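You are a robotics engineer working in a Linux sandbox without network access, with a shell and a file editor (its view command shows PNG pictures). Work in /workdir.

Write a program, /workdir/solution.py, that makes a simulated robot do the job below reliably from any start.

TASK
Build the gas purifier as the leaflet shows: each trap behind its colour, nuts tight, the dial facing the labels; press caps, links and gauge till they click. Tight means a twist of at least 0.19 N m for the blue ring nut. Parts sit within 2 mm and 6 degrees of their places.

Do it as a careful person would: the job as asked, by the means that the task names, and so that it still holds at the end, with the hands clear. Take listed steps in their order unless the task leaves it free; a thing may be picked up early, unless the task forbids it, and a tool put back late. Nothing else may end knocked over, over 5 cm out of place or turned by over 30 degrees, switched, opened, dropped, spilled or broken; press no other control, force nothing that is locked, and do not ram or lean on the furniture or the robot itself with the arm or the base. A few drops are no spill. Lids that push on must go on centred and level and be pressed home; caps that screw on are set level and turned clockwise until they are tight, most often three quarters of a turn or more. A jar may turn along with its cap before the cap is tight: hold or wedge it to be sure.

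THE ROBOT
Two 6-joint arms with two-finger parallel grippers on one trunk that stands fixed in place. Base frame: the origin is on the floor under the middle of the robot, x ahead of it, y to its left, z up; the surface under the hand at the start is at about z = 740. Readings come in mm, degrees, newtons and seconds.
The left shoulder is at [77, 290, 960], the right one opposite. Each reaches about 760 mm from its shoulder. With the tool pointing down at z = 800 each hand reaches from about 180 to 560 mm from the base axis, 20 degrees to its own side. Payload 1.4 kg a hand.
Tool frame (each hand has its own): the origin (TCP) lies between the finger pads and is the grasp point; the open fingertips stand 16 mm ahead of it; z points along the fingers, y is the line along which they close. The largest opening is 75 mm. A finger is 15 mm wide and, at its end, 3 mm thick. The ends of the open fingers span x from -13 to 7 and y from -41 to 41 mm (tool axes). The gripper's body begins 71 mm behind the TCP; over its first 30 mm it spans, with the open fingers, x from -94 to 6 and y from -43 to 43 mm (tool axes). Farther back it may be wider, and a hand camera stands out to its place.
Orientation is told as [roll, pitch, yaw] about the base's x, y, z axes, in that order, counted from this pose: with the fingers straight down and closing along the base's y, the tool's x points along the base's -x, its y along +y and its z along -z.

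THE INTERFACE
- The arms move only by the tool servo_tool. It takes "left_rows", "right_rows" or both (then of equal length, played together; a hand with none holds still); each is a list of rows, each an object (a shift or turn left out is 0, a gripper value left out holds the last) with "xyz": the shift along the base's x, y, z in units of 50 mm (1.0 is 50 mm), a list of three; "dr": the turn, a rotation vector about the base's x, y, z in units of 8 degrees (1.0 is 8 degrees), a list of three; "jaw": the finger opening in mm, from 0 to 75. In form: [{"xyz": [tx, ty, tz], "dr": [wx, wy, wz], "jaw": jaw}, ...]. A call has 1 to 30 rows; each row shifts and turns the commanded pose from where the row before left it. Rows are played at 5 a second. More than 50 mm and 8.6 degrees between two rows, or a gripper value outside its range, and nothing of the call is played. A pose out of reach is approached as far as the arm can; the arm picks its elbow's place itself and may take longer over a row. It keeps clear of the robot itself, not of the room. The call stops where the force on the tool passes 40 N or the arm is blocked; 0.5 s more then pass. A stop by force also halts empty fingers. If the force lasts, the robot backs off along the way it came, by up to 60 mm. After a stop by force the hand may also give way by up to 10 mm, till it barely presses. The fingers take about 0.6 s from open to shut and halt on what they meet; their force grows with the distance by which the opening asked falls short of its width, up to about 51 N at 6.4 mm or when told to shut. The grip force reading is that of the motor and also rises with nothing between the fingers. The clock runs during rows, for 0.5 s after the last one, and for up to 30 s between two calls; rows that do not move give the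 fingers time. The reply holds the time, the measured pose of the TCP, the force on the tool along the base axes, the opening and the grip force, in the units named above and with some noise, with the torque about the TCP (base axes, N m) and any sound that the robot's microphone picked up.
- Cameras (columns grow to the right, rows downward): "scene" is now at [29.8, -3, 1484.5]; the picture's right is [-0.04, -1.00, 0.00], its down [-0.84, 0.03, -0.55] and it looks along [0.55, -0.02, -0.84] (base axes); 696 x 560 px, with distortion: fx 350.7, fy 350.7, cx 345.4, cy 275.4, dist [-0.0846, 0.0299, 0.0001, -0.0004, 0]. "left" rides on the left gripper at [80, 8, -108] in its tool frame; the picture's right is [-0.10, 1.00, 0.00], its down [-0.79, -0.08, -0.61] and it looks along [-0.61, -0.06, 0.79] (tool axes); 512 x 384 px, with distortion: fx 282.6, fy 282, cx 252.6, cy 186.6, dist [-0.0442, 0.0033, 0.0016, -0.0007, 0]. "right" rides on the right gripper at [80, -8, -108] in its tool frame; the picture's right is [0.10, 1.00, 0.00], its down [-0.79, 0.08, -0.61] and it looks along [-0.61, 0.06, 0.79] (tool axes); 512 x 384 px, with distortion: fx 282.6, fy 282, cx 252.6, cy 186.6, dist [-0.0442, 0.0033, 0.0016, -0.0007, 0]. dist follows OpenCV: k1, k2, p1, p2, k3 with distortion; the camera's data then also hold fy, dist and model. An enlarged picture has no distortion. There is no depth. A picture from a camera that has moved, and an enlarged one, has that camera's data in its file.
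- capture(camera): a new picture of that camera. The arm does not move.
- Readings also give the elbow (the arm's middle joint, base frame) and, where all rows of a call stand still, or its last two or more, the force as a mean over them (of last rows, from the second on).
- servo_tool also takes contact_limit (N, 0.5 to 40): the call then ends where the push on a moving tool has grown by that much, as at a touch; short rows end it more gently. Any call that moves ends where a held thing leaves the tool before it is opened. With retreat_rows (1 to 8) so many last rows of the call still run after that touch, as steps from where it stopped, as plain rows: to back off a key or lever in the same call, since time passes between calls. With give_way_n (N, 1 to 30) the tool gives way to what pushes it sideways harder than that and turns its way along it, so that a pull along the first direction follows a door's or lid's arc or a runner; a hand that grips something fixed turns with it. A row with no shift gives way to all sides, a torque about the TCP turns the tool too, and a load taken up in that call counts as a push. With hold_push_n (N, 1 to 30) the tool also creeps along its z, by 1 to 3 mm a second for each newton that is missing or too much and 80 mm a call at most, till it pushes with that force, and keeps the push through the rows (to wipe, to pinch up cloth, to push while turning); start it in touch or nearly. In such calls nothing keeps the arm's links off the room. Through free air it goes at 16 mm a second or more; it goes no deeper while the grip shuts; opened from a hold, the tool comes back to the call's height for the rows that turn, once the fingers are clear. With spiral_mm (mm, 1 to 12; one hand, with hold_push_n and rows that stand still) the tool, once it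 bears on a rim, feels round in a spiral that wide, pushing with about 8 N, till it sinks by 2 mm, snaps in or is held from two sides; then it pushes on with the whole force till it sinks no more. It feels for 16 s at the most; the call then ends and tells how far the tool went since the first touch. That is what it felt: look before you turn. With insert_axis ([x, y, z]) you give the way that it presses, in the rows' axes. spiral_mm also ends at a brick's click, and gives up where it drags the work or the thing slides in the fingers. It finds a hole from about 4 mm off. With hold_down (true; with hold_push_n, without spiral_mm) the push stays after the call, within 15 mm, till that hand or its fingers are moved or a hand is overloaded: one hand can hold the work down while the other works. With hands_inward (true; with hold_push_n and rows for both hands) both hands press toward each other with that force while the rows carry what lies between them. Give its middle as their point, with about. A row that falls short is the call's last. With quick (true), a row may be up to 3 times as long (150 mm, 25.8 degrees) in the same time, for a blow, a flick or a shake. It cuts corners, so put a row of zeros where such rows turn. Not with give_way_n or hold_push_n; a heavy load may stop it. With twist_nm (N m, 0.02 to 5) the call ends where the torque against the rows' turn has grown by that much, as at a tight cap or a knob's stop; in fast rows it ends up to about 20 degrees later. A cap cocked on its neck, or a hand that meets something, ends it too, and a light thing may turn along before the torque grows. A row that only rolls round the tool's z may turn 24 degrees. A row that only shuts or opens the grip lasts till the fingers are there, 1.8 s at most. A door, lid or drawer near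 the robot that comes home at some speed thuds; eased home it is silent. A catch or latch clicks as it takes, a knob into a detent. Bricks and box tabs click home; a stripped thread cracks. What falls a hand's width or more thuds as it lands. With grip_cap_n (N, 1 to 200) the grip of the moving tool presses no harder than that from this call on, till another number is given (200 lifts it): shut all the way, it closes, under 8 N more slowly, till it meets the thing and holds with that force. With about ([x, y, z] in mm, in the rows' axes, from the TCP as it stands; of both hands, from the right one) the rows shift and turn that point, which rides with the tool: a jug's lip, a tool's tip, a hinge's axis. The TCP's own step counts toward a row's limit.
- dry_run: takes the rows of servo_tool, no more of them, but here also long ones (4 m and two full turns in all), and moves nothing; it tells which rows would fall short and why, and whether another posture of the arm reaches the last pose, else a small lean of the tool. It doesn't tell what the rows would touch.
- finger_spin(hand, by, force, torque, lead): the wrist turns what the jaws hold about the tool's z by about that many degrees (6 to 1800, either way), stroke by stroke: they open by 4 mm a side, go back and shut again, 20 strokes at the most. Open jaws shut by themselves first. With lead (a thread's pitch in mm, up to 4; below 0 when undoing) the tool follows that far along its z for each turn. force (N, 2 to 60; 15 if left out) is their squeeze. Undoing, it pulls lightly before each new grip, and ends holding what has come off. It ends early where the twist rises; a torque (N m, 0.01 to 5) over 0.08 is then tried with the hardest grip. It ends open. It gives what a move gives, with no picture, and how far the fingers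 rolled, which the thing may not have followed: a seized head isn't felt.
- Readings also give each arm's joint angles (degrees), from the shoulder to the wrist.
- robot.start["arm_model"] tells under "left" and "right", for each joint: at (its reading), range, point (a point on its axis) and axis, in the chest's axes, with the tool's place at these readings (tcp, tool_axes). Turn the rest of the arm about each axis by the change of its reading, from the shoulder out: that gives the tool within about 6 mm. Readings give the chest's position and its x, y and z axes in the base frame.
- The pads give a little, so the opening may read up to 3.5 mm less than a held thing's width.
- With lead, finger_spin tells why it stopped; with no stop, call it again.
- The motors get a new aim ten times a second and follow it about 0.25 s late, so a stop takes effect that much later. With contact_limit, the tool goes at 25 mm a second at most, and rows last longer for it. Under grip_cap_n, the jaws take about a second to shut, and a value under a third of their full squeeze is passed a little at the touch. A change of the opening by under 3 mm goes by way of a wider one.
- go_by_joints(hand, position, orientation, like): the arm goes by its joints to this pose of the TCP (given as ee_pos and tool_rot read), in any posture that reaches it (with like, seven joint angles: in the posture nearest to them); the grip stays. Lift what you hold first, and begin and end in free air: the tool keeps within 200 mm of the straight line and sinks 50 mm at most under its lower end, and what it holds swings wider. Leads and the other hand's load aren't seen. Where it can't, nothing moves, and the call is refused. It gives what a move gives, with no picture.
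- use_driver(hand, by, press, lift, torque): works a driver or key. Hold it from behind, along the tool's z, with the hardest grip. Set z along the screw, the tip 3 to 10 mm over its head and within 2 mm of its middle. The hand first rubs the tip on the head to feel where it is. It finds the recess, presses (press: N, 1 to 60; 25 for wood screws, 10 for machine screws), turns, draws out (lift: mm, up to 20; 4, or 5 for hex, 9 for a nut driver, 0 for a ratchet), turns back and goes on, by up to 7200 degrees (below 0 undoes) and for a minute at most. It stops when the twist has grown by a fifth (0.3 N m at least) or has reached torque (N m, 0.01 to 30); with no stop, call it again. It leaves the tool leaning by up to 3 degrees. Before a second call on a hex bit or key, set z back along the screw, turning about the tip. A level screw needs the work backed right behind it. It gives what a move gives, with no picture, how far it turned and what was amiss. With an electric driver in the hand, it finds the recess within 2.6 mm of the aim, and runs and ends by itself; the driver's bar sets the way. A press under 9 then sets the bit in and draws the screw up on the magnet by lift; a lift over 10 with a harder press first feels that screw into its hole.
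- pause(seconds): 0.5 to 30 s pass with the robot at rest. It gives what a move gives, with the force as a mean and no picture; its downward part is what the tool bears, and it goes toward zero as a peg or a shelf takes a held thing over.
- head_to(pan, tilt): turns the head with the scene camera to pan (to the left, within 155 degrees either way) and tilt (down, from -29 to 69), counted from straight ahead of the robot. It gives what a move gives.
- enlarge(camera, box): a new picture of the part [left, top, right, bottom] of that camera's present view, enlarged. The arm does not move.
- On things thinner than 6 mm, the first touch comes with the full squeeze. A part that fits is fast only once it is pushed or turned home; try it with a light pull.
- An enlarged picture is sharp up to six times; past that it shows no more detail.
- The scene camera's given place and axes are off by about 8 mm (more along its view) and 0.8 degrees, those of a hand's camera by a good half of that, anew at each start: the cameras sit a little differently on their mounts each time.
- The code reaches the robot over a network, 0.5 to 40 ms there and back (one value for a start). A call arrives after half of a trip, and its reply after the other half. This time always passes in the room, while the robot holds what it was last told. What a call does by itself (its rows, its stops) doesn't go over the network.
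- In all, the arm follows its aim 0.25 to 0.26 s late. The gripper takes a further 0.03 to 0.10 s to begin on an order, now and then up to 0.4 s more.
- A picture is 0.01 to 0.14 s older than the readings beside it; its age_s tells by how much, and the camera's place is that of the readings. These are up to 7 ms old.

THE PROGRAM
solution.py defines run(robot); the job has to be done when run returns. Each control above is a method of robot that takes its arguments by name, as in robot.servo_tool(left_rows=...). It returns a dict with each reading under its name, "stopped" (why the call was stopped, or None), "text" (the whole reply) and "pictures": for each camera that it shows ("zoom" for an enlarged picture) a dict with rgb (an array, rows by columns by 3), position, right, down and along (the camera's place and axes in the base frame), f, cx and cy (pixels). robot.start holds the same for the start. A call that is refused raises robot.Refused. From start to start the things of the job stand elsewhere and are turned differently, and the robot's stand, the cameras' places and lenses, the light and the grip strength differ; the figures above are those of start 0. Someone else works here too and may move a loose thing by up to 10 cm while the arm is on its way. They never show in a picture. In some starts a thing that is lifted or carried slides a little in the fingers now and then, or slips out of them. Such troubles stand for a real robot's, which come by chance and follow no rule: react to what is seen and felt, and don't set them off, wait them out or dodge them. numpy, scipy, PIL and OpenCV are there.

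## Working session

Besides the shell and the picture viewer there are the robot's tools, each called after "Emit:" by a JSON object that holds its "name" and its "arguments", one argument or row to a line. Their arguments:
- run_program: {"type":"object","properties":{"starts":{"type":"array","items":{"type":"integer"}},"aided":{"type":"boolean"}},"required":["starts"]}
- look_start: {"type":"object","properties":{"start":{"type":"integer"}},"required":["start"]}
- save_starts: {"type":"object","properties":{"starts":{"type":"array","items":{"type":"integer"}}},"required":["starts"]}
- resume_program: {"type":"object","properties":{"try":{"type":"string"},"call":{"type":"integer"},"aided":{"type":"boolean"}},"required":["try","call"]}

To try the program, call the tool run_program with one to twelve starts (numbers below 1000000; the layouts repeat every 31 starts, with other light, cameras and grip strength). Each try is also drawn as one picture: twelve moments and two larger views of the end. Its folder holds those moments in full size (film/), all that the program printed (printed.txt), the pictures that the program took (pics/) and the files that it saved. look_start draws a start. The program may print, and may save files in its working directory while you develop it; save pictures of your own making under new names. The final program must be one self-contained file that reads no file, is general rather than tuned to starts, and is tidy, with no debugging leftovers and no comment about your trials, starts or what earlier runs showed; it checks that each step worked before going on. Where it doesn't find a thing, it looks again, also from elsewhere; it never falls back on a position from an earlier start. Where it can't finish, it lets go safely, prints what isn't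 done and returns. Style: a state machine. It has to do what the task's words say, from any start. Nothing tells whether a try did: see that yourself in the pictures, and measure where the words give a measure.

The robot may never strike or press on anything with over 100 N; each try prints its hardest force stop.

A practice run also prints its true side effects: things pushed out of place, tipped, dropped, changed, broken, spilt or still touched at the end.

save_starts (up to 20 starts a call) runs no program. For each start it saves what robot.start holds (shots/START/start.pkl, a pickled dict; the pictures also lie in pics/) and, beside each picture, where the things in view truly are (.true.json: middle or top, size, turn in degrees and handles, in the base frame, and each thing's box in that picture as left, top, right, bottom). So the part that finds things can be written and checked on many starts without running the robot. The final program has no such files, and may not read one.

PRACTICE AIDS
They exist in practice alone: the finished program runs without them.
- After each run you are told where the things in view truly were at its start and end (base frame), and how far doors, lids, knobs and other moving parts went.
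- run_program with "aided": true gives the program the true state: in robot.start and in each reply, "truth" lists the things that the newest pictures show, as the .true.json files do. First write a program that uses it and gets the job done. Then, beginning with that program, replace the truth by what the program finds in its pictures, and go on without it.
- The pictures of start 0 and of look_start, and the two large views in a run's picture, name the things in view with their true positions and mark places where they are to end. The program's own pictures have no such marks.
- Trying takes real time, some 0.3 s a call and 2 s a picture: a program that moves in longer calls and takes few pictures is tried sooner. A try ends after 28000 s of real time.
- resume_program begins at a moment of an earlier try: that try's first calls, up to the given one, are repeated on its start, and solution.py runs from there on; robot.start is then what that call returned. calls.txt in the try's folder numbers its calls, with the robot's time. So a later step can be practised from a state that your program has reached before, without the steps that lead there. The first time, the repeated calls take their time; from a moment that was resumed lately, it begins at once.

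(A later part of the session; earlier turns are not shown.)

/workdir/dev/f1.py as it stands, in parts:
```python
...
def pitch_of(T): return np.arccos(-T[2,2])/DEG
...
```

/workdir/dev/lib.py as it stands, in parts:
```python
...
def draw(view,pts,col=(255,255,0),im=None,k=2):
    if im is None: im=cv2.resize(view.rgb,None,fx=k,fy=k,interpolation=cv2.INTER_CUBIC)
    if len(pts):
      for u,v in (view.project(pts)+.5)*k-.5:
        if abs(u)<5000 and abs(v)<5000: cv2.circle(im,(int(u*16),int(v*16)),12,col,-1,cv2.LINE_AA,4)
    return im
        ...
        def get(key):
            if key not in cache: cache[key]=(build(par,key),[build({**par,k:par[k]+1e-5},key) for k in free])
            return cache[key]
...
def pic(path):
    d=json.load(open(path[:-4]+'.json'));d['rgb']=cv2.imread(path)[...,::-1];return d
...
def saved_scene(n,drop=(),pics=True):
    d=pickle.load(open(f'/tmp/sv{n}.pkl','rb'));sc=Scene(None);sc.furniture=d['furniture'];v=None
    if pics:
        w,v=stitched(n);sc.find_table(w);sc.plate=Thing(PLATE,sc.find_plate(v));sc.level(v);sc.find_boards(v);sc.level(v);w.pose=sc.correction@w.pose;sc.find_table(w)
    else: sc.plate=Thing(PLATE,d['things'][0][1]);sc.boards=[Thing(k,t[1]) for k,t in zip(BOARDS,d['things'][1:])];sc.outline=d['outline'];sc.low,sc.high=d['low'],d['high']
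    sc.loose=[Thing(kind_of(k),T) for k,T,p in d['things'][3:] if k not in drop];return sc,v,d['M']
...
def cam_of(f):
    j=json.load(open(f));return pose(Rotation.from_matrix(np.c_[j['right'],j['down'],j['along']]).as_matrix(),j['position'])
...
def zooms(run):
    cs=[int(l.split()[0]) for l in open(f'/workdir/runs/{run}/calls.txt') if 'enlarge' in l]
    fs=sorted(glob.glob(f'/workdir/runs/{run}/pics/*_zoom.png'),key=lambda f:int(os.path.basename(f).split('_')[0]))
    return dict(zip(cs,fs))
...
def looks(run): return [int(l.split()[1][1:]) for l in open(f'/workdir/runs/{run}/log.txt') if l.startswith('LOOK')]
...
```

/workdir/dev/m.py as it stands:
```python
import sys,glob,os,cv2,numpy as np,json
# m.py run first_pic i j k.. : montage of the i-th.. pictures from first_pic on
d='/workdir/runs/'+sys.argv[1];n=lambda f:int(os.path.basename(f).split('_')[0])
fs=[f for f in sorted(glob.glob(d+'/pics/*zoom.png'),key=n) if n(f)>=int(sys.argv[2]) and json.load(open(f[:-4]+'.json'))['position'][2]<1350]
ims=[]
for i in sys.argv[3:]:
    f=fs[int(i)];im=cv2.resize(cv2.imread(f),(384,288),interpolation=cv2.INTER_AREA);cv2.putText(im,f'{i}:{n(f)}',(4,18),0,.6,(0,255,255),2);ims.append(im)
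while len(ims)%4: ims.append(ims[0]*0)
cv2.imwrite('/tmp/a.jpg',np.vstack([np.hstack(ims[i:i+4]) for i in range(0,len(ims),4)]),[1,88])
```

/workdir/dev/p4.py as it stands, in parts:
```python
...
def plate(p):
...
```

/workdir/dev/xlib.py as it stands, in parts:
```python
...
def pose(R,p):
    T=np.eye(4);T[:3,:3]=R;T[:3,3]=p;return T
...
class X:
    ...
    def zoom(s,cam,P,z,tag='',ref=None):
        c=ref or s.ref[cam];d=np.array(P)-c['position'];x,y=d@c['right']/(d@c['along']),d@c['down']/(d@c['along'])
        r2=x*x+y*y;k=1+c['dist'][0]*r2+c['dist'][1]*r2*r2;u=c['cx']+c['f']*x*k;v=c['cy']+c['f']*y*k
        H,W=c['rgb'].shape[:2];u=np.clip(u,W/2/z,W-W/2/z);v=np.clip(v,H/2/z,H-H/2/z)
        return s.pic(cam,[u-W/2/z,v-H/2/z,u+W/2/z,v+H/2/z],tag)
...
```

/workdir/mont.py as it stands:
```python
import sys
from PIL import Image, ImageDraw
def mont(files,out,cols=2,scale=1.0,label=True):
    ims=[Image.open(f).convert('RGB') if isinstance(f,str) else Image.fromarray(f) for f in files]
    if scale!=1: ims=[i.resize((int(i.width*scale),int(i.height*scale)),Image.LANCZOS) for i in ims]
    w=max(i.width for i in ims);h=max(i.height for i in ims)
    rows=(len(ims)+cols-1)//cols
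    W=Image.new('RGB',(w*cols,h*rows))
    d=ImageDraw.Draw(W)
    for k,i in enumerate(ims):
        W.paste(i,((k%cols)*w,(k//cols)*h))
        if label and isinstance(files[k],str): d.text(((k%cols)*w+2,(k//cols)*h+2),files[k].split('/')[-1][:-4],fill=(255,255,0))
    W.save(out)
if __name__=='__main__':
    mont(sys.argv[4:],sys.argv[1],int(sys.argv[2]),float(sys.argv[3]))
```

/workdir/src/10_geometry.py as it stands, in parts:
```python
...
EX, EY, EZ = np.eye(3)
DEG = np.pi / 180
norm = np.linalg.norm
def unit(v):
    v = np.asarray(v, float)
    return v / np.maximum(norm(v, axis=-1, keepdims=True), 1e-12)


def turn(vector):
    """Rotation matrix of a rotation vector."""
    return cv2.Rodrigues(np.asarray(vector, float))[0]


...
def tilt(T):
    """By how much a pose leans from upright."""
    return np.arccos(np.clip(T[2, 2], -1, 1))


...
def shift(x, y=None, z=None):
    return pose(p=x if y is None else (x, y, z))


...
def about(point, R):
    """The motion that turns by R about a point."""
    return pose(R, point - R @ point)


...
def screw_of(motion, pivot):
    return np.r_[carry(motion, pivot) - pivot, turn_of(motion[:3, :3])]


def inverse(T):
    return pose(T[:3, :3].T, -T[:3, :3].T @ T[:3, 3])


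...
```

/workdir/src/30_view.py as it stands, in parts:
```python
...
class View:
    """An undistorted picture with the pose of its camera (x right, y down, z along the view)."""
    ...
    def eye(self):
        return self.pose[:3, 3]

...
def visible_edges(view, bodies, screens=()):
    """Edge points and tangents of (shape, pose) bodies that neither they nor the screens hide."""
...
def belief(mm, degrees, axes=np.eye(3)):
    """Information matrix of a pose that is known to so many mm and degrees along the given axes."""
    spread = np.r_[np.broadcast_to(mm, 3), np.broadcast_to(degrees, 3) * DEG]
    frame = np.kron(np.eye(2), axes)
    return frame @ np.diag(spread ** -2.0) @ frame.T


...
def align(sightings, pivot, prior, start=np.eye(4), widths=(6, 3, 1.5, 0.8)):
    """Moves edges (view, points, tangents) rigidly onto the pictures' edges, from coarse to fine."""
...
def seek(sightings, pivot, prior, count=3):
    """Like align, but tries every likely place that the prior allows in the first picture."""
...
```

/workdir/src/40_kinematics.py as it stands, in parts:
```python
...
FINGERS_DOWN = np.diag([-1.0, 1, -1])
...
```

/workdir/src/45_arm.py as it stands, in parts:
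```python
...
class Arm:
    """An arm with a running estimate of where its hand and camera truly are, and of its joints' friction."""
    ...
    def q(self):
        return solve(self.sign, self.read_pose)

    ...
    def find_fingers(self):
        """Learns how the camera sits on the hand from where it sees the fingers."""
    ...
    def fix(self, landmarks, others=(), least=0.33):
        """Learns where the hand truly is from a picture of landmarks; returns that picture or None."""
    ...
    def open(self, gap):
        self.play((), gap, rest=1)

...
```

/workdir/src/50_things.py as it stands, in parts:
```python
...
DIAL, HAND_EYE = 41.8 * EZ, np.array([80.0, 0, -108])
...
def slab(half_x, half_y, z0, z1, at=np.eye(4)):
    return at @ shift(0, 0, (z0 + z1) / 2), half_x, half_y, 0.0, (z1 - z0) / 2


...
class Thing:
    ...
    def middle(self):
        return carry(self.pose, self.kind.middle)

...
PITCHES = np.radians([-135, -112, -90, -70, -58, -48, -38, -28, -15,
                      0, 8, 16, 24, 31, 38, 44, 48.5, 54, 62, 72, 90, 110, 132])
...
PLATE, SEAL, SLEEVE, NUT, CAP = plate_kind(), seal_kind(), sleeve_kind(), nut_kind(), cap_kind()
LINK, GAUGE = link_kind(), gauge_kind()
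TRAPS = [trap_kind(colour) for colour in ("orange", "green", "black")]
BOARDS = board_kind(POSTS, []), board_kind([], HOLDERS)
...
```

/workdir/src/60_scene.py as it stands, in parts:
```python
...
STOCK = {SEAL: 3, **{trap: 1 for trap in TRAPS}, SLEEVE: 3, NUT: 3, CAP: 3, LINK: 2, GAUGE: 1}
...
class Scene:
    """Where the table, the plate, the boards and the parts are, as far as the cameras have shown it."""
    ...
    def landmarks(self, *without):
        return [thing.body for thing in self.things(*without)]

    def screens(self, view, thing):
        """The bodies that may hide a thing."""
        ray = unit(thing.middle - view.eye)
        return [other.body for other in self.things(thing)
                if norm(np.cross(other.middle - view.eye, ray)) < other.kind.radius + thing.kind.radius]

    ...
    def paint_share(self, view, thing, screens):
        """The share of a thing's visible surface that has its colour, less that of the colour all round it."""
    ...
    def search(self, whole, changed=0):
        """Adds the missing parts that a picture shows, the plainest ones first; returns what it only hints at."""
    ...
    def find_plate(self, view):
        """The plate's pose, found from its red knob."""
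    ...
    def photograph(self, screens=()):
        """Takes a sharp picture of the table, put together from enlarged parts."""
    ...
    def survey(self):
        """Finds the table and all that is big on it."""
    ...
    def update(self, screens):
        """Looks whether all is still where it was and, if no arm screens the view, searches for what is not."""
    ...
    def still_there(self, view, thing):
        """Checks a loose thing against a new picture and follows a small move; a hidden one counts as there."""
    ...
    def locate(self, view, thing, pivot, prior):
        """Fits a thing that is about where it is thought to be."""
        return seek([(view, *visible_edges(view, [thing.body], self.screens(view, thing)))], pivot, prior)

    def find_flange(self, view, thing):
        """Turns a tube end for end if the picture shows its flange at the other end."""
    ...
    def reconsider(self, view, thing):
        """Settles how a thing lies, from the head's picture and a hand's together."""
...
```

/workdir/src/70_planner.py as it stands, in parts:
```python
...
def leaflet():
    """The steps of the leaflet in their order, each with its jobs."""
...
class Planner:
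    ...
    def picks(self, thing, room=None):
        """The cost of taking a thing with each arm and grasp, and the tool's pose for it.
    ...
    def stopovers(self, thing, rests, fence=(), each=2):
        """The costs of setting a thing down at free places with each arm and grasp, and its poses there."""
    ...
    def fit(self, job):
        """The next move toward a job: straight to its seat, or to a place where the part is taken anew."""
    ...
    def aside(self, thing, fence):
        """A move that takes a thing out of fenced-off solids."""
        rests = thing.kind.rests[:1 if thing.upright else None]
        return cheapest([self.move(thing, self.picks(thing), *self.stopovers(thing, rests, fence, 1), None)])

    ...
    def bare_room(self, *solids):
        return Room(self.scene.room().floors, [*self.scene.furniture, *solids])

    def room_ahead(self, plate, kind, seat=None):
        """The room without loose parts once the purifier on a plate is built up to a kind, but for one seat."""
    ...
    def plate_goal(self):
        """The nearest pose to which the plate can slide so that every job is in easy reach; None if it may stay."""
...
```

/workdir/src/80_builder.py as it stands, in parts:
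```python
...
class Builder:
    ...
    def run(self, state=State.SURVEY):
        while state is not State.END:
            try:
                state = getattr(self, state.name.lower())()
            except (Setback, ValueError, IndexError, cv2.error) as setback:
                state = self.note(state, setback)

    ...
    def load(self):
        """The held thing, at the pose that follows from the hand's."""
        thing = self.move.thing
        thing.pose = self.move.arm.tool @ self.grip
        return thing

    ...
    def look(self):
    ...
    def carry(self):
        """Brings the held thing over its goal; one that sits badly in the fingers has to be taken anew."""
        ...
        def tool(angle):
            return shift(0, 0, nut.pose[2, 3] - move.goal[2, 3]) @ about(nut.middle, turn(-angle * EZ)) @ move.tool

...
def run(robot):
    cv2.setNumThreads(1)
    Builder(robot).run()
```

View /tmp/a.jpg

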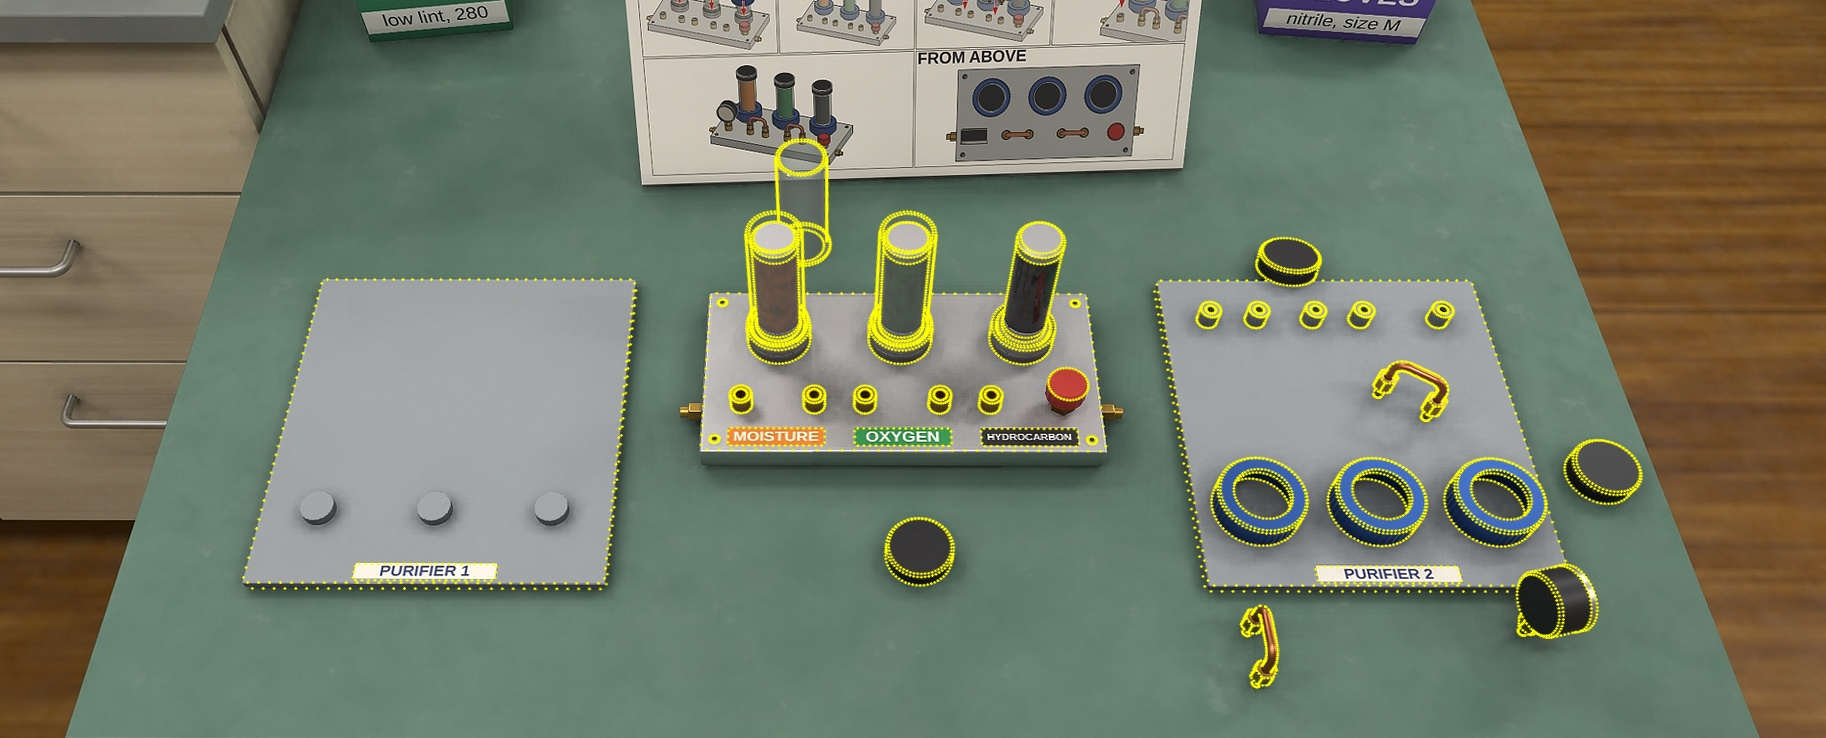

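```bash
cd /workdir/dev; cat > h1.py <<'E'
from lib import *
from f1 import arms,pitch_of
def one(n):
    sc,_,_=saved_scene(n,pics=False);pl=Planner(sc,arms);out=''
    goal=pl.plate_goal()
    P=sc.plate.pose if goal is None else goal
    for t in sc.loose:
        c=lambda P:pl.picks(t,pl.room_ahead(P,t.kind))[0].min()
        for a in arms: a.base=np.eye(4)
        now,bare,later=pl.picks(t)[0].min(),pl.picks(t,pl.bare_room())[0].min(),c(P)
        near=c(shift(8*unit((t.middle-P[:3,3])*(1,1,0)))@P)
        for a in arms: a.base=shift(-15,0,0)
        far,fbare=c(P),pl.picks(t,pl.bare_room())[0].min()
        if max(later,near,far)>3.5 and (max(later,near)>bare+.3 or far>fbare+.3): out+=f'\n{n}{"D"*(goal is not None)} {t.kind.name} {t.middle.round()} now {now:.1f} bare {bare:.1f} later {later:.1f} near {near:.1f} far {far:.1f} fbare {fbare:.1f}'
    return out
import multiprocessing as mp
with mp.Pool(2) as p: print(''.join(p.map(one,range(31))))
E
time python3 h1.py
```

```text
0 link [687.  -9. 761.] now 4.5 bare 2.6 later 8.4 near inf far inf fbare 2.9
3D cap [348.  69. 747.] now 0.0 bare 0.0 later inf near inf far inf fbare 0.0
6 link [627.  10. 761.] now 1.8 bare 1.4 later 3.8 near 5.8 far 3.7 fbare 1.7
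10D cap [349.  19. 747.] now 0.0 bare 0.0 later inf near inf far inf fbare 0.0
12 sleeve [626. -17. 785.] now 1.2 bare 1.2 later 2.6 near 3.6 far 3.0 fbare 1.2
16 gauge [665. -71. 771.] now 1.2 bare 1.2 later 3.7 near 5.7 far 4.0 fbare 1.5
18 sleeve [756. -36. 785.] now inf bare 4.7 later inf near inf far inf fbare inf
21D orange trap [472. 183. 766.] now 1.2 bare 0.2 later inf near inf far inf fbare 0.2
23 link [687. -90. 760.] now 2.2 bare 1.8 later inf near inf far inf fbare 2.0
23 sleeve [695.  17. 785.] now 2.4 bare 2.2 later 4.5 near 6.5 far inf fbare 2.4
26D gauge [679. -27. 771.] now 8.5 bare 2.1 later inf near inf far inf fbare 2.9
real	4m3.686s
user	6m43.605s
sys	0m26.544s
```

```bash
cd /workdir; python3 - <<'E'
import glob,os,json
d='runs/047_start269';n=lambda f:int(os.path.basename(f).split('_')[0])
fs=sorted(glob.glob(d+'/pics/*zoom.json'),key=n)
prev=None;out=[]
for f in fs:
    h=json.load(open(f))['position'][2]>1350
    if h!=prev: out.append(('H' if h else 'h')+str(n(f)))
    prev=h
print(' '.join(out[60:100]))
E
```

```text
H1680 h1692 H1718 h1730 H1751 h1763 H1787 h1800 H1843 h1853 H1887 h1897 H1935 h1945 H1979 h1989 H2006 h2016 H2028 h2039 H2056 h2066 H2077 h2087 H2098 h2108 H2126 h2136 H2153 h2163 H2171 h2181 H2189 h2199 H2210 h2221 H2229 h2239 H2256 h2266
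```

Emit:
{"name": "save_starts", "arguments": {
  "starts": [269,271]
}}

```text
shots/269: start.pkl, pics/000_scene.true.json, pics/000_right.true.json, pics/000_left.true.json
shots/271: start.pkl, pics/000_scene.true.json, pics/000_right.true.json, pics/000_left.true.json
```

```bash
cd /workdir/dev; cat > rp.py <<'E'
from lib import *
class RL:
    """replays a clean run's pictures"""
    def __init__(s,run):
        s.z=zooms(run);s.c=5;s.start=pickle.load(open(f'/workdir/shots/{run.split("start")[1]}/start.pkl','rb'));s.robot=s;s.readings=dict(s.start);s.sounds=[]
        s.cams={c:cam_of(f[:-4]+'.json') for c,f in s.z.items()};s.heads=[c for c in s.z if s.cams[c][2,3]>1400];s.looks=[c for c in s.heads if c-1 not in s.heads]
    def call(s,*a,**k): pass
    def zoom(s,*a): s.c+=1;return View(pic(s.z[s.c]))
    def at(s,arm,c,gap=75):
        T=s.cams[c]@inverse(arm.given_mount);s.c=c-1
        s.readings.update({arm.side+'_ee_pos':T[:3,3],arm.side+'_tool_rot':Rotation.from_matrix(T[:3,:3]@FINGERS_DOWN.T).as_euler('xyz',degrees=True),arm.side+'_finger_gap':gap})
def begin(run):
    l=RL(run);sc=Scene(l);sc.survey();sc.update(());arms=[Arm(l,s) for s in('left','right')]
    cs=[c for c in l.z if c not in l.heads][:12]
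    for a,part in zip(arms,(cs[:6],cs[6:])):
        l.at(a,part[0]);ok=[a.find_fingers()]
        for c in part[1:]: l.at(a,c);ok.append(bool(a.fix(sc.landmarks())))
        print(ok,a.root,a.offsets/DEG)
    return l,sc,arms
def store(path,o,l):
    ids={id(v):k for k,v in {**{k:v for k,v in globals().items() if isinstance(v,(type,Kind))},**{f'T{i}':k for i,k in enumerate([*TRAPS,*BOARDS])},'link':l}.items()}
    class P(pickle.Pickler):
        def persistent_id(s,o): return ids.get(id(o))
    P(open(path,'wb')).dump(o)
def cached(run):
    p=f'/tmp/rp_{run}.pkl'
    if not os.path.exists(p):
        l,sc,arms=begin(run);store(p,(sc,arms),l)
    l=RL(run);ids={**{k:v for k,v in globals().items() if isinstance(v,(type,Kind))},**{f'T{i}':k for i,k in enumerate([*TRAPS,*BOARDS])},'link':l}
    class U(pickle.Unpickler):
        def persistent_load(s,k): return ids[k]
    return (l,*U(open(p,'rb')).load())
E
cat > h2.py <<'E'
from rp import *
l,sc,arms=cached('047_start271');pl=Planner(sc,arms)
for t in sc.loose:
    if t.kind is SLEEVE and t.middle[0]>600:
        later=pl.picks(t,pl.room_ahead(sc.plate.pose,t.kind));now=pl.picks(t)
        print(now[0],later[0]);m=pl.aside(t,[slab(175, 105, 0, 150, sc.plate.pose)]);print(m and (m.cost,m.grasp,m.goal[:3,3]))
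        print(pl.stopovers(t,t.kind.rests[:1])[0].min(0))
E
(python3 -c "from rp import *;l,sc,a=cached('047_start269');print([(t.kind.name,t.middle.round().tolist(),round(tilt(t.pose)/DEG),round(float(t.merit),2)) for t in sc.loose])" > /tmp/o269 2>&1 &) ; time python3 h2.py; sleep 5; cat /tmp/o269
```

```text
[True, True, True, True, True, True] [ 52.36 302.3  963.57] [ 0.24  0.26  0.84 -3.51 -0.55 -2.8 ]
[True, True, True, True, True, True] [  41.95 -301.62  959.74] [-0.52  0.32 -0.9  -3.19  0.86 -0.65]
[[ inf  inf  inf  inf  inf  inf  inf  inf  inf  inf  inf  inf  inf  inf  inf  inf  inf  inf 2.72  inf  inf  inf  inf 3.43 4.41  inf]
 [ inf  inf  inf  inf  inf  inf  inf  inf  inf  inf  inf  inf  inf  inf  inf  inf  inf  inf  inf  inf  inf  inf  inf  inf  inf  inf]] [[ inf  inf  inf  inf  inf  inf  inf  inf  inf  inf  inf  inf  inf  inf  inf  inf  inf  inf 5.    inf  inf  inf  inf 6.24 4.67  inf]
 [ inf  inf  inf  inf  inf  inf  inf  inf  inf  inf  inf  inf  inf  inf  inf  inf  inf  inf  inf  inf  inf  inf  inf  inf  inf  inf]]
(np.float64(5.126729508594368), np.int64(18), array([ 360., -260.,  740.]))
[[ inf  inf  inf  inf 2.44 1.68 3.04 0.57 0.14 0.   0.04 0.16 0.36 0.6  0.9  1.21 1.47 1.82 2.4   inf  inf  inf  inf 3.4  4.06 4.42]
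 [ inf  inf  inf  inf 2.4  1.65 3.06 0.59 0.15 0.   0.04 0.16 0.36 0.6  0.9  1.21 1.47 1.82 2.4   inf  inf  inf  inf 3.4  4.06 4.42]]
[True, True, True, True, True, True] [ 65.81 302.65 962.95] [-0.31  0.57  0.51 -0.34  0.39  0.35]
[True, True, True, True, True, True] [  68.77 -298.67  959.24] [-0.66  0.72 -0.16  3.19  0.18  0.25]
[('cap', [494.0, -408.0, 747.0], 0, 0.8), ('cap', [644.0, -353.0, 747.0], 0, 0.78), ('seal', [410.0, 429.0, 757.0], 0, 0.74), ('seal', [408.0, 277.0, 757.0], 0, 0.74), ('seal', [409.0, 353.0, 757.0], 0, 0.74), ('cap', [479.0, -247.0, 755.0], 0, 0.69), ('nut', [407.0, -180.0, 757.0], 0, 0.66), ('nut', [407.0, -256.0, 757.0], 0, 0.64), ('nut', [406.0, -332.0, 757.0], 0, 0.63), ('black trap', [489.0, 352.0, 793.0], 0, 0.63), ('sleeve', [569.0, 351.0, 793.0], 0, 0.59), ('green trap', [472.0, 488.0, 785.0], 0, 0.59), ('link', [622.0, -109.0, 761.0], 2, 0.51), ('sleeve', [631.0, 124.0, 785.0], 0, 0.49), ('link', [559.0, -411.0, 761.0], 1, 0.42), ('gauge', [434.0, -431.0, 769.0], 24, 0.46), ('sleeve', [316.0, 445.0, 785.0], 0, 0.42), ('orange trap', [480.0, 178.0, 766.0], 105, 0.31)]
real	0m51.390s
user	0m48.807s
sys	0m0.295s
```

```bash
cd /workdir/dev; cat > h2.py <<'E'
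from rp import *
l,sc,arms=cached('047_start271');pl=Planner(sc,arms)
t=[t for t in sc.loose if t.kind is SLEEVE and t.middle[0]>600][0]
st=leaflet();todo=st[1]+st[2]
sc.loose=[x for x in sc.loose if x is t or x.kind in (CAP,NUT,GAUGE)]
for c in l.looks[3:]:
    l.c=c-1;v=sc.photograph()
    for j in list(todo):
        x=Thing(j.kind,sc.plate.pose@j.seat)
        if align([(v,*visible_edges(v,[x.body]))],x.middle,belief(1,1)).score>(.5 if j.kind is SLEEVE else .4) : sc.fitted.append(x);todo.remove(j)
    ok=sc.still_there(v,t);print(c,len(sc.fitted),ok,round(t.merit,2),t.middle,round(tilt(t.pose)/DEG,1),pl.picks(t)[0].min().round(2))
sc.loose.remove(t)
for k in list(STOCK):
    if k is not SLEEVE: STOCK[k]=0
sc.search(v);print([(x.kind.name,x.middle,tilt(x.pose)/DEG,x.merit) for x in sc.loose if x.kind is SLEEVE])
E
time python3 h2.py
```

```text
143 0 True 0.49 [692.34  16.24 784.92] 0.0 2.71
176 0 True 0.5 [692.31  16.23 784.92] 0.0 2.71
198 0 True 0.5 [692.35  16.24 784.93] 0.0 2.71
221 0 True 0.5 [692.31  16.24 784.93] 0.0 2.7
242 0 True 0.5 [692.31  16.23 784.94] 0.0 2.7
282 0 True 0.5 [692.25  16.23 784.94] 0.0 2.7
315 0 True 0.5 [692.26  16.24 784.95] 0.0 2.7
351 0 True 0.5 [692.34  16.23 784.96] 0.0 2.7
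387 1 True 0.42 [692.19  16.18 784.96] 0.0 4.07
420 1 True 0.42 [692.14  16.15 784.96] 0.0 4.08
456 2 True 0.41 [692.11  16.16 784.96] 0.0 4.09
489 2 True 0.42 [692.1   16.16 784.97] 0.1 4.09
525 3 True 0.41 [692.12  16.17 784.97] 0.1 4.09
562 4 True 0.38 [691.74  16.13 784.97] 0.1 4.7
596 4 True 0.38 [691.95  16.16 784.97] 0.1 4.69
634 5 True 0.38 [691.91  16.13 784.98] 0.1 4.69
650 5 True 0.37 [692.02  16.14 784.98] 0.1 4.68
[('sleeve', array([692.45,  16.1 , 784.91]), np.float64(0.0008504082679635121), np.float64(0.3900855467659399))]
real	0m46.495s
user	0m35.945s
sys	0m2.474s
```

```bash
cd /workdir; python3 - <<'E'
import glob,os,json
d='runs/047_start269';n=lambda f:int(os.path.basename(f).split('_')[0])
fs=sorted(glob.glob(d+'/pics/*zoom.json'),key=n)
prev=None;out=[]
for f in fs:
    h=json.load(open(f))['position'][2]>1350
    if h!=prev: out.append(('H' if h else 'h')+str(n(f)))
    prev=h
print(' '.join(out[50:80]))
E
python3 dev/m.py 047_start269 1800 0 1 2 3 4 5 6 7 8 9 10 11 12 13 14 15
```

```text
H1492 h1504 H1550 h1562 H1586 h1598 H1609 h1621 H1643 h1655 H1680 h1692 H1718 h1730 H1751 h1763 H1787 h1800 H1843 h1853 H1887 h1897 H1935 h1945 H1979 h1989 H2006 h2016 H2028 h2039
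```

```bash
cd /workdir/dev; cat > h2.py <<'E'
from rp import *
l,sc,arms=cached('047_start271');pl=Planner(sc,arms)
t=[t for t in sc.loose if t.kind is SLEEVE and t.middle[0]>600][0]
st=leaflet()
for j in st[0]+st[1]+st[2]:
    T=sc.plate.pose@j.seat
    if j.kind is SLEEVE and T[1,3]<-100: job=j;continue
    sc.fitted.append(Thing(j.kind,T))
sc.loose=[x for x in sc.loose if x is t or x.kind in (CAP,NUT,GAUGE)]
def rep():
    print(arms[0].root,arms[0].offsets/DEG,pl.picks(t)[0][0,[17,18,23,24,25]]);m=pl.fit(job);print(m and (m.cost,m.grasp,m.goal[:3,3]))
rep()
a=arms[0]
for c in l.z:
    if c>525 and c not in l.heads and json.load(open(l.z[c][:-4]+'.json'))['f']<300:
        l.at(a,c,36);l.at(arms[1],c,36)
        j=json.load(open(l.z[c][:-4]+'.json'))
        if abs(j['f']-json.load(open(l.z[24][:-4]+'.json'))['f'])<.01 and abs(a.q[4])<abs(arms[1].q[4]):
            print(c,bool(a.fix(sc.landmarks())),a.root,a.offsets/DEG)
rep()
E
time python3 h2.py; grep -n . ../runs/047_start271/calls.txt | sed -n '596,660p' | awk '{printf "%s %s %s; ",$1,$2,substr($4,1,4)}'
```

```text
[ 52.36 302.3  963.57] [ 0.24  0.26  0.84 -3.51 -0.55 -2.8 ] [ inf 5.   6.24 4.67  inf]
(np.float64(14.482472886757645), np.int64(18), array([360., -40., 740.]))
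537 True [ 51.74 302.61 965.48] [ 0.18  0.37  0.92 -3.65 -0.48 -2.63]
546 True [ 51.78 302.62 965.34] [-0.04  0.22  0.91 -3.26 -0.65 -2.68]
549 True [ 52.16 303.15 965.41] [ 0.19  0.23  0.93 -3.21 -0.76 -2.7 ]
552 True [ 52.39 303.13 965.5 ] [ 0.25  0.22  0.93 -3.18 -0.87 -2.68]
559 True [ 52.62 302.62 964.9 ] [ 0.02  0.23  0.91 -3.08 -0.72 -2.76]
574 True [ 52.86 302.52 965.46] [ 0.22  0.3   0.7  -3.41 -1.19 -2.97]
584 True [ 52.36 302.25 965.63] [ 0.36  0.27  0.77 -3.41 -1.06 -3.23]
587 True [ 52.41 301.97 965.43] [ 0.37  0.25  0.77 -3.45 -1.01 -3.33]
590 True [ 52.31 301.82 965.27] [ 0.39  0.26  0.78 -3.44 -0.97 -3.4 ]
618 True [ 50.99 302.21 963.9 ] [ 0.    0.34  0.68 -3.07 -0.89 -2.71]
621 True [ 51.12 302.39 963.73] [ 0.14  0.38  0.7  -3.07 -0.87 -2.7 ]
624 True [ 51.67 302.11 963.5 ] [ 0.2   0.39  0.68 -3.03 -0.93 -2.68]
631 True [ 51.87 301.62 963.39] [ 0.04  0.36  0.65 -2.91 -0.98 -2.73]
646 True [ 50.58 301.59 963.91] [ 0.34  0.51  0.57 -2.83 -1.12 -2.86]
647 True [ 50.31 301.53 963.92] [ 0.33  0.51  0.56 -2.88 -1.1  -2.83]
[ 50.31 301.53 963.92] [ 0.33  0.51  0.56 -2.88 -1.1  -2.83] [ inf 5.15 6.47 4.8   inf]
(np.float64(14.632756371439156), np.int64(18), array([360., -40., 740.]))
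596:596 641.9 enla; 597:597 642.0 enla; 598:598 642.0 enla; 599:599 642.0 enla; 600:600 642.0 enla; 601:601 642.0 enla; 602:602 642.0 enla; 603:603 642.0 enla; 604:604 643.8 serv; 605:605 644.5 go_b; 606:606 650.1 serv; 607:607 650.8 serv; 608:608 650.8 enla; 609:609 650.9 enla; 610:610 653.5 enla; 611:611 655.6 serv; 612:612 657.9 serv; 613:613 658.8 serv; 614:614 660.1 serv; 615:615 664.7 serv; 616:616 665.4 serv; 617:617 665.4 enla; 618:618 665.8 enla; 619:619 668.2 serv; 620:620 668.2 enla; 621:621 668.3 enla; 622:622 671.4 serv; 623:623 671.4 enla; 624:624 671.5 enla; 625:625 674.7 serv; 626:626 676.0 serv; 627:627 677.1 serv; 628:628 678.2 serv; 629:629 679.3 serv; 630:630 680.0 serv; 631:631 680.0 enla; 632:632 680.1 enla; 633:633 685.0 serv; 634:634 685.0 enla; 635:635 685.0 enla; 636:636 685.1 enla; 637:637 685.1 enla; 638:638 685.1 enla; 639:639 685.1 enla; 640:640 685.1 enla; 641:641 685.1 enla; 642:642 687.5 serv; 643:643 688.2 go_b; 644:644 693.3 serv; 645:645 694.0 serv; 646:646 694.0 enla; 647:647 694.1 enla; 648:648 696.0 enla; 649:649 701.1 serv; 650:650 701.2 enla; 651:651 701.2 enla; 652:652 701.2 enla; 653:653 701.2 enla; 654:654 701.2 enla; 655:655 701.2 enla; 656:656 701.3 enla; 657:657 701.3 enla; 658:658 702.1 enla; 659:659 702.2 enla; 660:660 702.2 enla; 
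real	0m4.085s
user	0m3.755s
sys	0m0.279s
```

View /tmp/a.jpg

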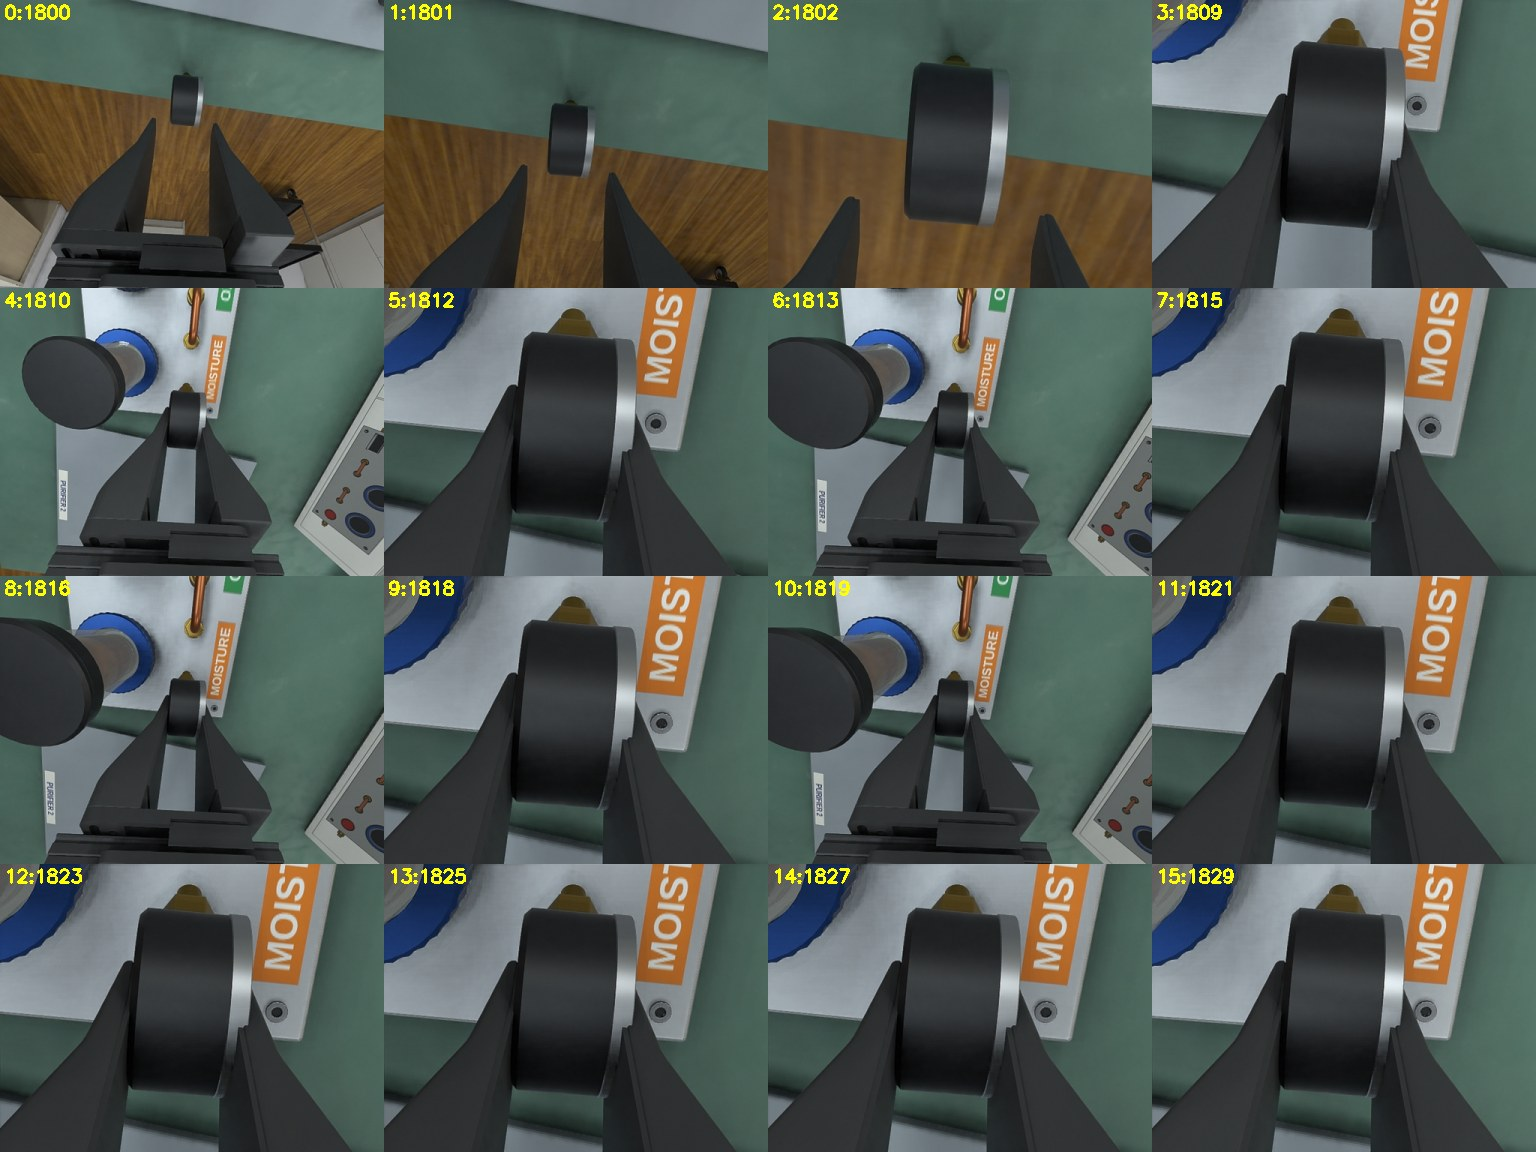

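```bash
cd /workdir/dev; cat > h2.py <<'E'
from rp import *
l,sc,arms=cached('047_start271');pl=Planner(sc,arms)
t=[t for t in sc.loose if t.kind is SLEEVE and t.middle[0]>600][0]
st=leaflet()
for j in st[0]+st[1]+st[2]:
    T=sc.plate.pose@j.seat
    if j.kind is SLEEVE and T[1,3]<-100: job=j;continue
    sc.fitted.append(Thing(j.kind,T))
sc.loose=[x for x in sc.loose if x is t or x.kind in (CAP,NUT,GAUGE)]
l.c=633;sc.photograph()
a=arms[0];l.at(a,646,52);a.fix(sc.landmarks());l.at(a,647,52);v1=a.look()
sc.reconsider(v1,t);print(t.middle,t.pose[:3,2],t.merit);i1=draw(v1,visible_edges(v1,[t.body])[0],k=1.5)
l.at(a,648,52);v=a.look();sc.find_flange(v,t);print(t.middle,t.pose[:3,2],t.merit,pl.picks(t)[0].min())
for T in (t.pose,t.reversed):
    points, tangents = visible_edges(v, [(t.kind.shape, T)], sc.screens(v, t))
    fit = seek([(v, points, tangents)], t.middle, belief((3, 3, 1.2), 2.5))
    rim = norm(carry(inverse(T), points)[:, :2], axis=1) > t.kind.girth - 1
    flange = align([(v, points[rim], tangents[rim])], t.middle, belief(1, 0.3), fit.motion, (2, 1))
    print(T[2,2],fit.score,fit.count,flange.score,flange.count)
cv2.imwrite('/tmp/a.jpg',np.hstack([i1,draw(v,[],k=1.5)])[...,::-1])
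E
time python3 h2.py
```

```text
[692.22  16.16 785.28] [-0.  0.  1.] 0.46623702693582186
[692.22  16.16 785.28] [ 0.  0. -1.] 0.46623702693582186 inf
-0.9999999999999997 0.5468642132673375 265 0.3036866613906251 108
0.9999999999999997 0.6283383811261023 212 0.0 0
real	0m3.927s
user	0m3.657s
sys	0m0.319s
```

View /tmp/a.jpg

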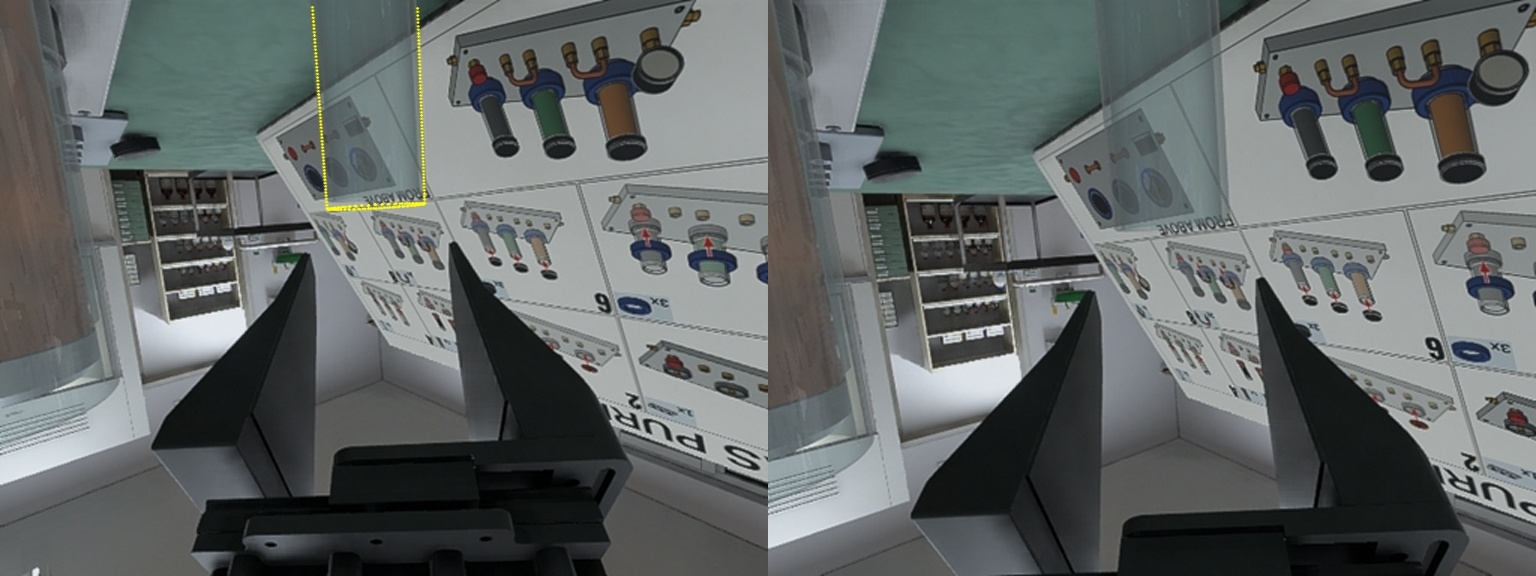

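```bash
cd /workdir; grep -n "^def align" -A62 src/30_view.py; cd dev; cat > h3.py <<'E'
from rp import *
from f1 import pitch_of
l,sc,arms=cached('047_start269');pl=Planner(sc,arms)
l.c=1785;v=sc.photograph();sc.plate.pose=sc.find_plate(v);sc.loose=[]
st=leaflet()
sc.fitted=[Thing(j.kind,sc.plate.pose@j.seat) for j in sum(st[:-1],[])]
l.c=1785;sc.update(());t=sc.loose[0];print(sc.plate.middle,t.kind.name,t.middle,t.pose[:3,2],t.merit)
store('/tmp/g269.pkl',(sc,arms),l)
a=arms[0];l.at(a,1799,39);print(bool(a.fix(sc.landmarks())),pitch_of(a.tool));l.at(a,1800,39);v1=a.look()
sc.reconsider(v1,t);print(t.middle,t.pose[:3,2],t.merit)
l.at(a,1801,39);v=a.look();i1=draw(v,visible_edges(v,[t.body])[0],k=1.5)
G=inverse(t.pose)@a.tool;g=np.argmin([norm(G[:3,:3]-x[:3,:3]) for x in GAUGE.grasps]);print(g,PITCHES[g%23]/DEG)
ims=[i1]
for c in (1808,1817):
    l.at(a,c+1,22);a.fix(sc.landmarks(t));l.at(a,c,22);v=a.look();T0=a.tool@inverse(GAUGE.grasps[g]);print('pitch',pitch_of(a.tool),T0[:3,2]);res=[]
    for roll in range(-48,49,6):
        T=T0@about(DIAL,turn(roll*DEG*EY));f=sc.locate(v,Thing(GAUGE,T),carry(a.tool,9*EZ),belief((2.5,.5,2.5),(4,4,1.5),a.tool[:3,:3]));T=f.motion@T
        print(roll,round(f.score,3),f.count,round((f.score-.2)*f.count,1),screw_of(inverse(T0)@T,DIAL)/np.repeat([1,DEG],3),round(sc.paint_share(v,Thing(GAUGE,T),[]),2));res.append(((f.score-.2)*f.count,T))
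    ims+=[draw(v,visible_edges(v,[(GAUGE.shape,T)])[0],k=1.5) for T in (res[8][1],max(res,key=lambda r:r[0])[1])]
cv2.imwrite('/tmp/a.jpg',np.vstack([np.hstack(ims[:2]),np.hstack(ims[2:4])])[...,::-1])
E
time python3 h3.py
```

```text
187:def align(sightings, pivot, prior, start=np.eye(4), widths=(6, 3, 1.5, 0.8)):
188-    """Moves edges (view, points, tangents) rigidly onto the pictures' edges, from coarse to fine."""
189-    motion, information, met = start, prior, np.zeros(0)
190-    sightings = [s for s in sightings if len(s[1])]
191-    if not sightings:
192-        return Fit(motion, 0.0, 0, prior)
193-    for width in widths:
194-        found = []
195-        for view, points, tangents in sightings:
196-            pixels, normals = view.normals(carry(motion, points), tangents @ motion[:3, :3].T)
197-            found.append((pixels, normals, *view.edges_near(pixels, normals, int(2.5 * width + 1.5))))
198-        for _ in range(4):
199-            centre = carry(motion, pivot)
200-            information = prior.copy()
201-            pull = -prior @ screw_of(motion, pivot)
202-            met = []
203-            for (view, points, _), (pixels, normals, offset, strength) in zip(sightings, found):
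204-                moved = carry(motion, points)
205-                miss = offset - np.sum((view.project(moved) - pixels) * normals, 1)[:, None]
206-                likely = strength * np.exp(-0.5 * (miss / width) ** 2)
207-                total = likely.sum(1)
208-                error = np.sum(likely * miss, 1) / (total + 1e-9)
209-                weight = total / (total + 0.25) / (1.5 * width) ** 2
210-                J = pixel_rates(view, moved, normals, centre)
211-                information += (J * weight[:, None]).T @ J
212-                pull += J.T @ (weight * error)
213-                met.append((strength * np.exp(-0.5 * (miss / max(width, 1.2)) ** 2)).max(1))
214-            motion = screw(np.linalg.solve(information, pull), centre) @ motion
215-    met = np.concatenate(met)
216-    return Fit(motion, float(met.mean()), len(met), information)
217-
218-
219-def pixel_rates(view, points, directions, pivot):
220-    """How fast points move along picture directions under a small shift and turn about the pivot."""
221-    local = carry(inverse(view.pose), points)
222-    flat = local[:, :2] / local[:, 2:]
223-    slope = (np.c_[directions, -np.sum(directions * flat, 1)] * view.f / local[:, 2:]) @ view.pose[:3, :3].T
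224-    return np.c_[slope, np.cross(points - pivot, slope)]
225-
226-
227-def seek(sightings, pivot, prior, count=3):
228-    """Like align, but tries every likely place that the prior allows in the first picture."""
229-    sightings = [s for s in sightings if len(s[1]) > 5]
230-    if not sightings:
231-        return Fit(np.eye(4), 0.0, 0, prior)
232-    view, points, tangents = sightings[0]
233-    spread = np.linalg.inv(prior)
234-    middle = pixel_rates(view, np.tile(points.mean(0), (2, 1)), np.eye(2), pivot)
235-    wander = middle @ spread @ middle.T
236-    gain = spread @ middle.T @ np.linalg.inv(wander + np.eye(2))
237-    reach = min(2.8 * np.sqrt(np.linalg.eigvalsh(wander)[-1]), 170)
238-    root = np.linalg.cholesky(spread - gain @ middle @ spread + 1e-12 * np.eye(6))
239-    rates = pixel_rates(view, points, view.normals(points, tangents)[1], pivot)
240-    _, sizes, ways = np.linalg.svd(rates @ root / np.sqrt(len(points)), full_matrices=False)
241-    fits = []
242-    for k in (0,) if sizes[0] < 3 else (0, -1.3, 1.3) if sizes[0] < 8 else (0, -0.9, 0.9, -1.8, 1.8):
243-        step = k * root @ ways[0]
244-        start = screw(step, pivot)
245-        shifts = np.zeros((1, 2)) if reach < 7 else view.best_shifts(
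246-            *view.normals(carry(start, points), tangents @ start[:3, :3].T), reach, count)
247-        fits += [align(sightings, pivot, prior, screw(step + gain @ s, pivot), (4, 2, 1.2)) for s in shifts]
248-
249-    def merit(fit):Traceback (most recent call last):
  File "/workdir/dev/h3.py", line 4, in <module>
    l.c=1785;v=sc.photograph();sc.plate.pose=sc.find_plate(v);sc.loose=[]
               ~~~~~~~~~~~~~^^
  File "/workdir/src/60_scene.py", line 358, in photograph
    tiles = [self.link.zoom("scene", head.pose, [head.eye + 100 * ray], scale) for ray in head.rays(middles)]
             ~~~~~~~~~~~~~~^^^^^^^^^^^^^^^^^^^^^^^^^^^^^^^^^^^^^^^^^^^^^^^^^^^
  File "/workdir/dev/rp.py", line 8, in zoom
    def zoom(s,*a): s.c+=1;return View(pic(s.z[s.c]))
                                           ~~~^^^^^
KeyError: 1786

real	0m1.290s
user	0m0.885s
sys	0m0.093s
```

```bash
cd /workdir/dev; python3 - <<'E'
import re
s=open('h3.py').read()
s=s.replace("l.c=1785","l.c=C[1787]-1").replace("pl=Planner(sc,arms)\n","pl=Planner(sc,arms);C={int(os.path.basename(f).split('_')[0]):c for c,f in l.z.items()}\n")
for a,b in((1801,1802),(1800,1801),(1799,1800)): s=s.replace(f"a,{a},",f"a,C[{b}],")
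s=s.replace("(1808,1817)","(C[1809],C[1818])")
open('h3.py','w').write(s)
E
time python3 h3.py
```

```text
Traceback (most recent call last):
  File "/workdir/dev/h3.py", line 4, in <module>
    l.c=C[1787]-1;v=sc.photograph();sc.plate.pose=sc.find_plate(v);sc.loose=[]
                                                  ~~~~~~~~~~~~~^^^
  File "/workdir/src/60_scene.py", line 304, in find_plate
    raise Setback("the plate is not in view")
lib.Setback: the plate is not in view

real	0m2.326s
user	0m1.949s
sys	0m0.188s
```

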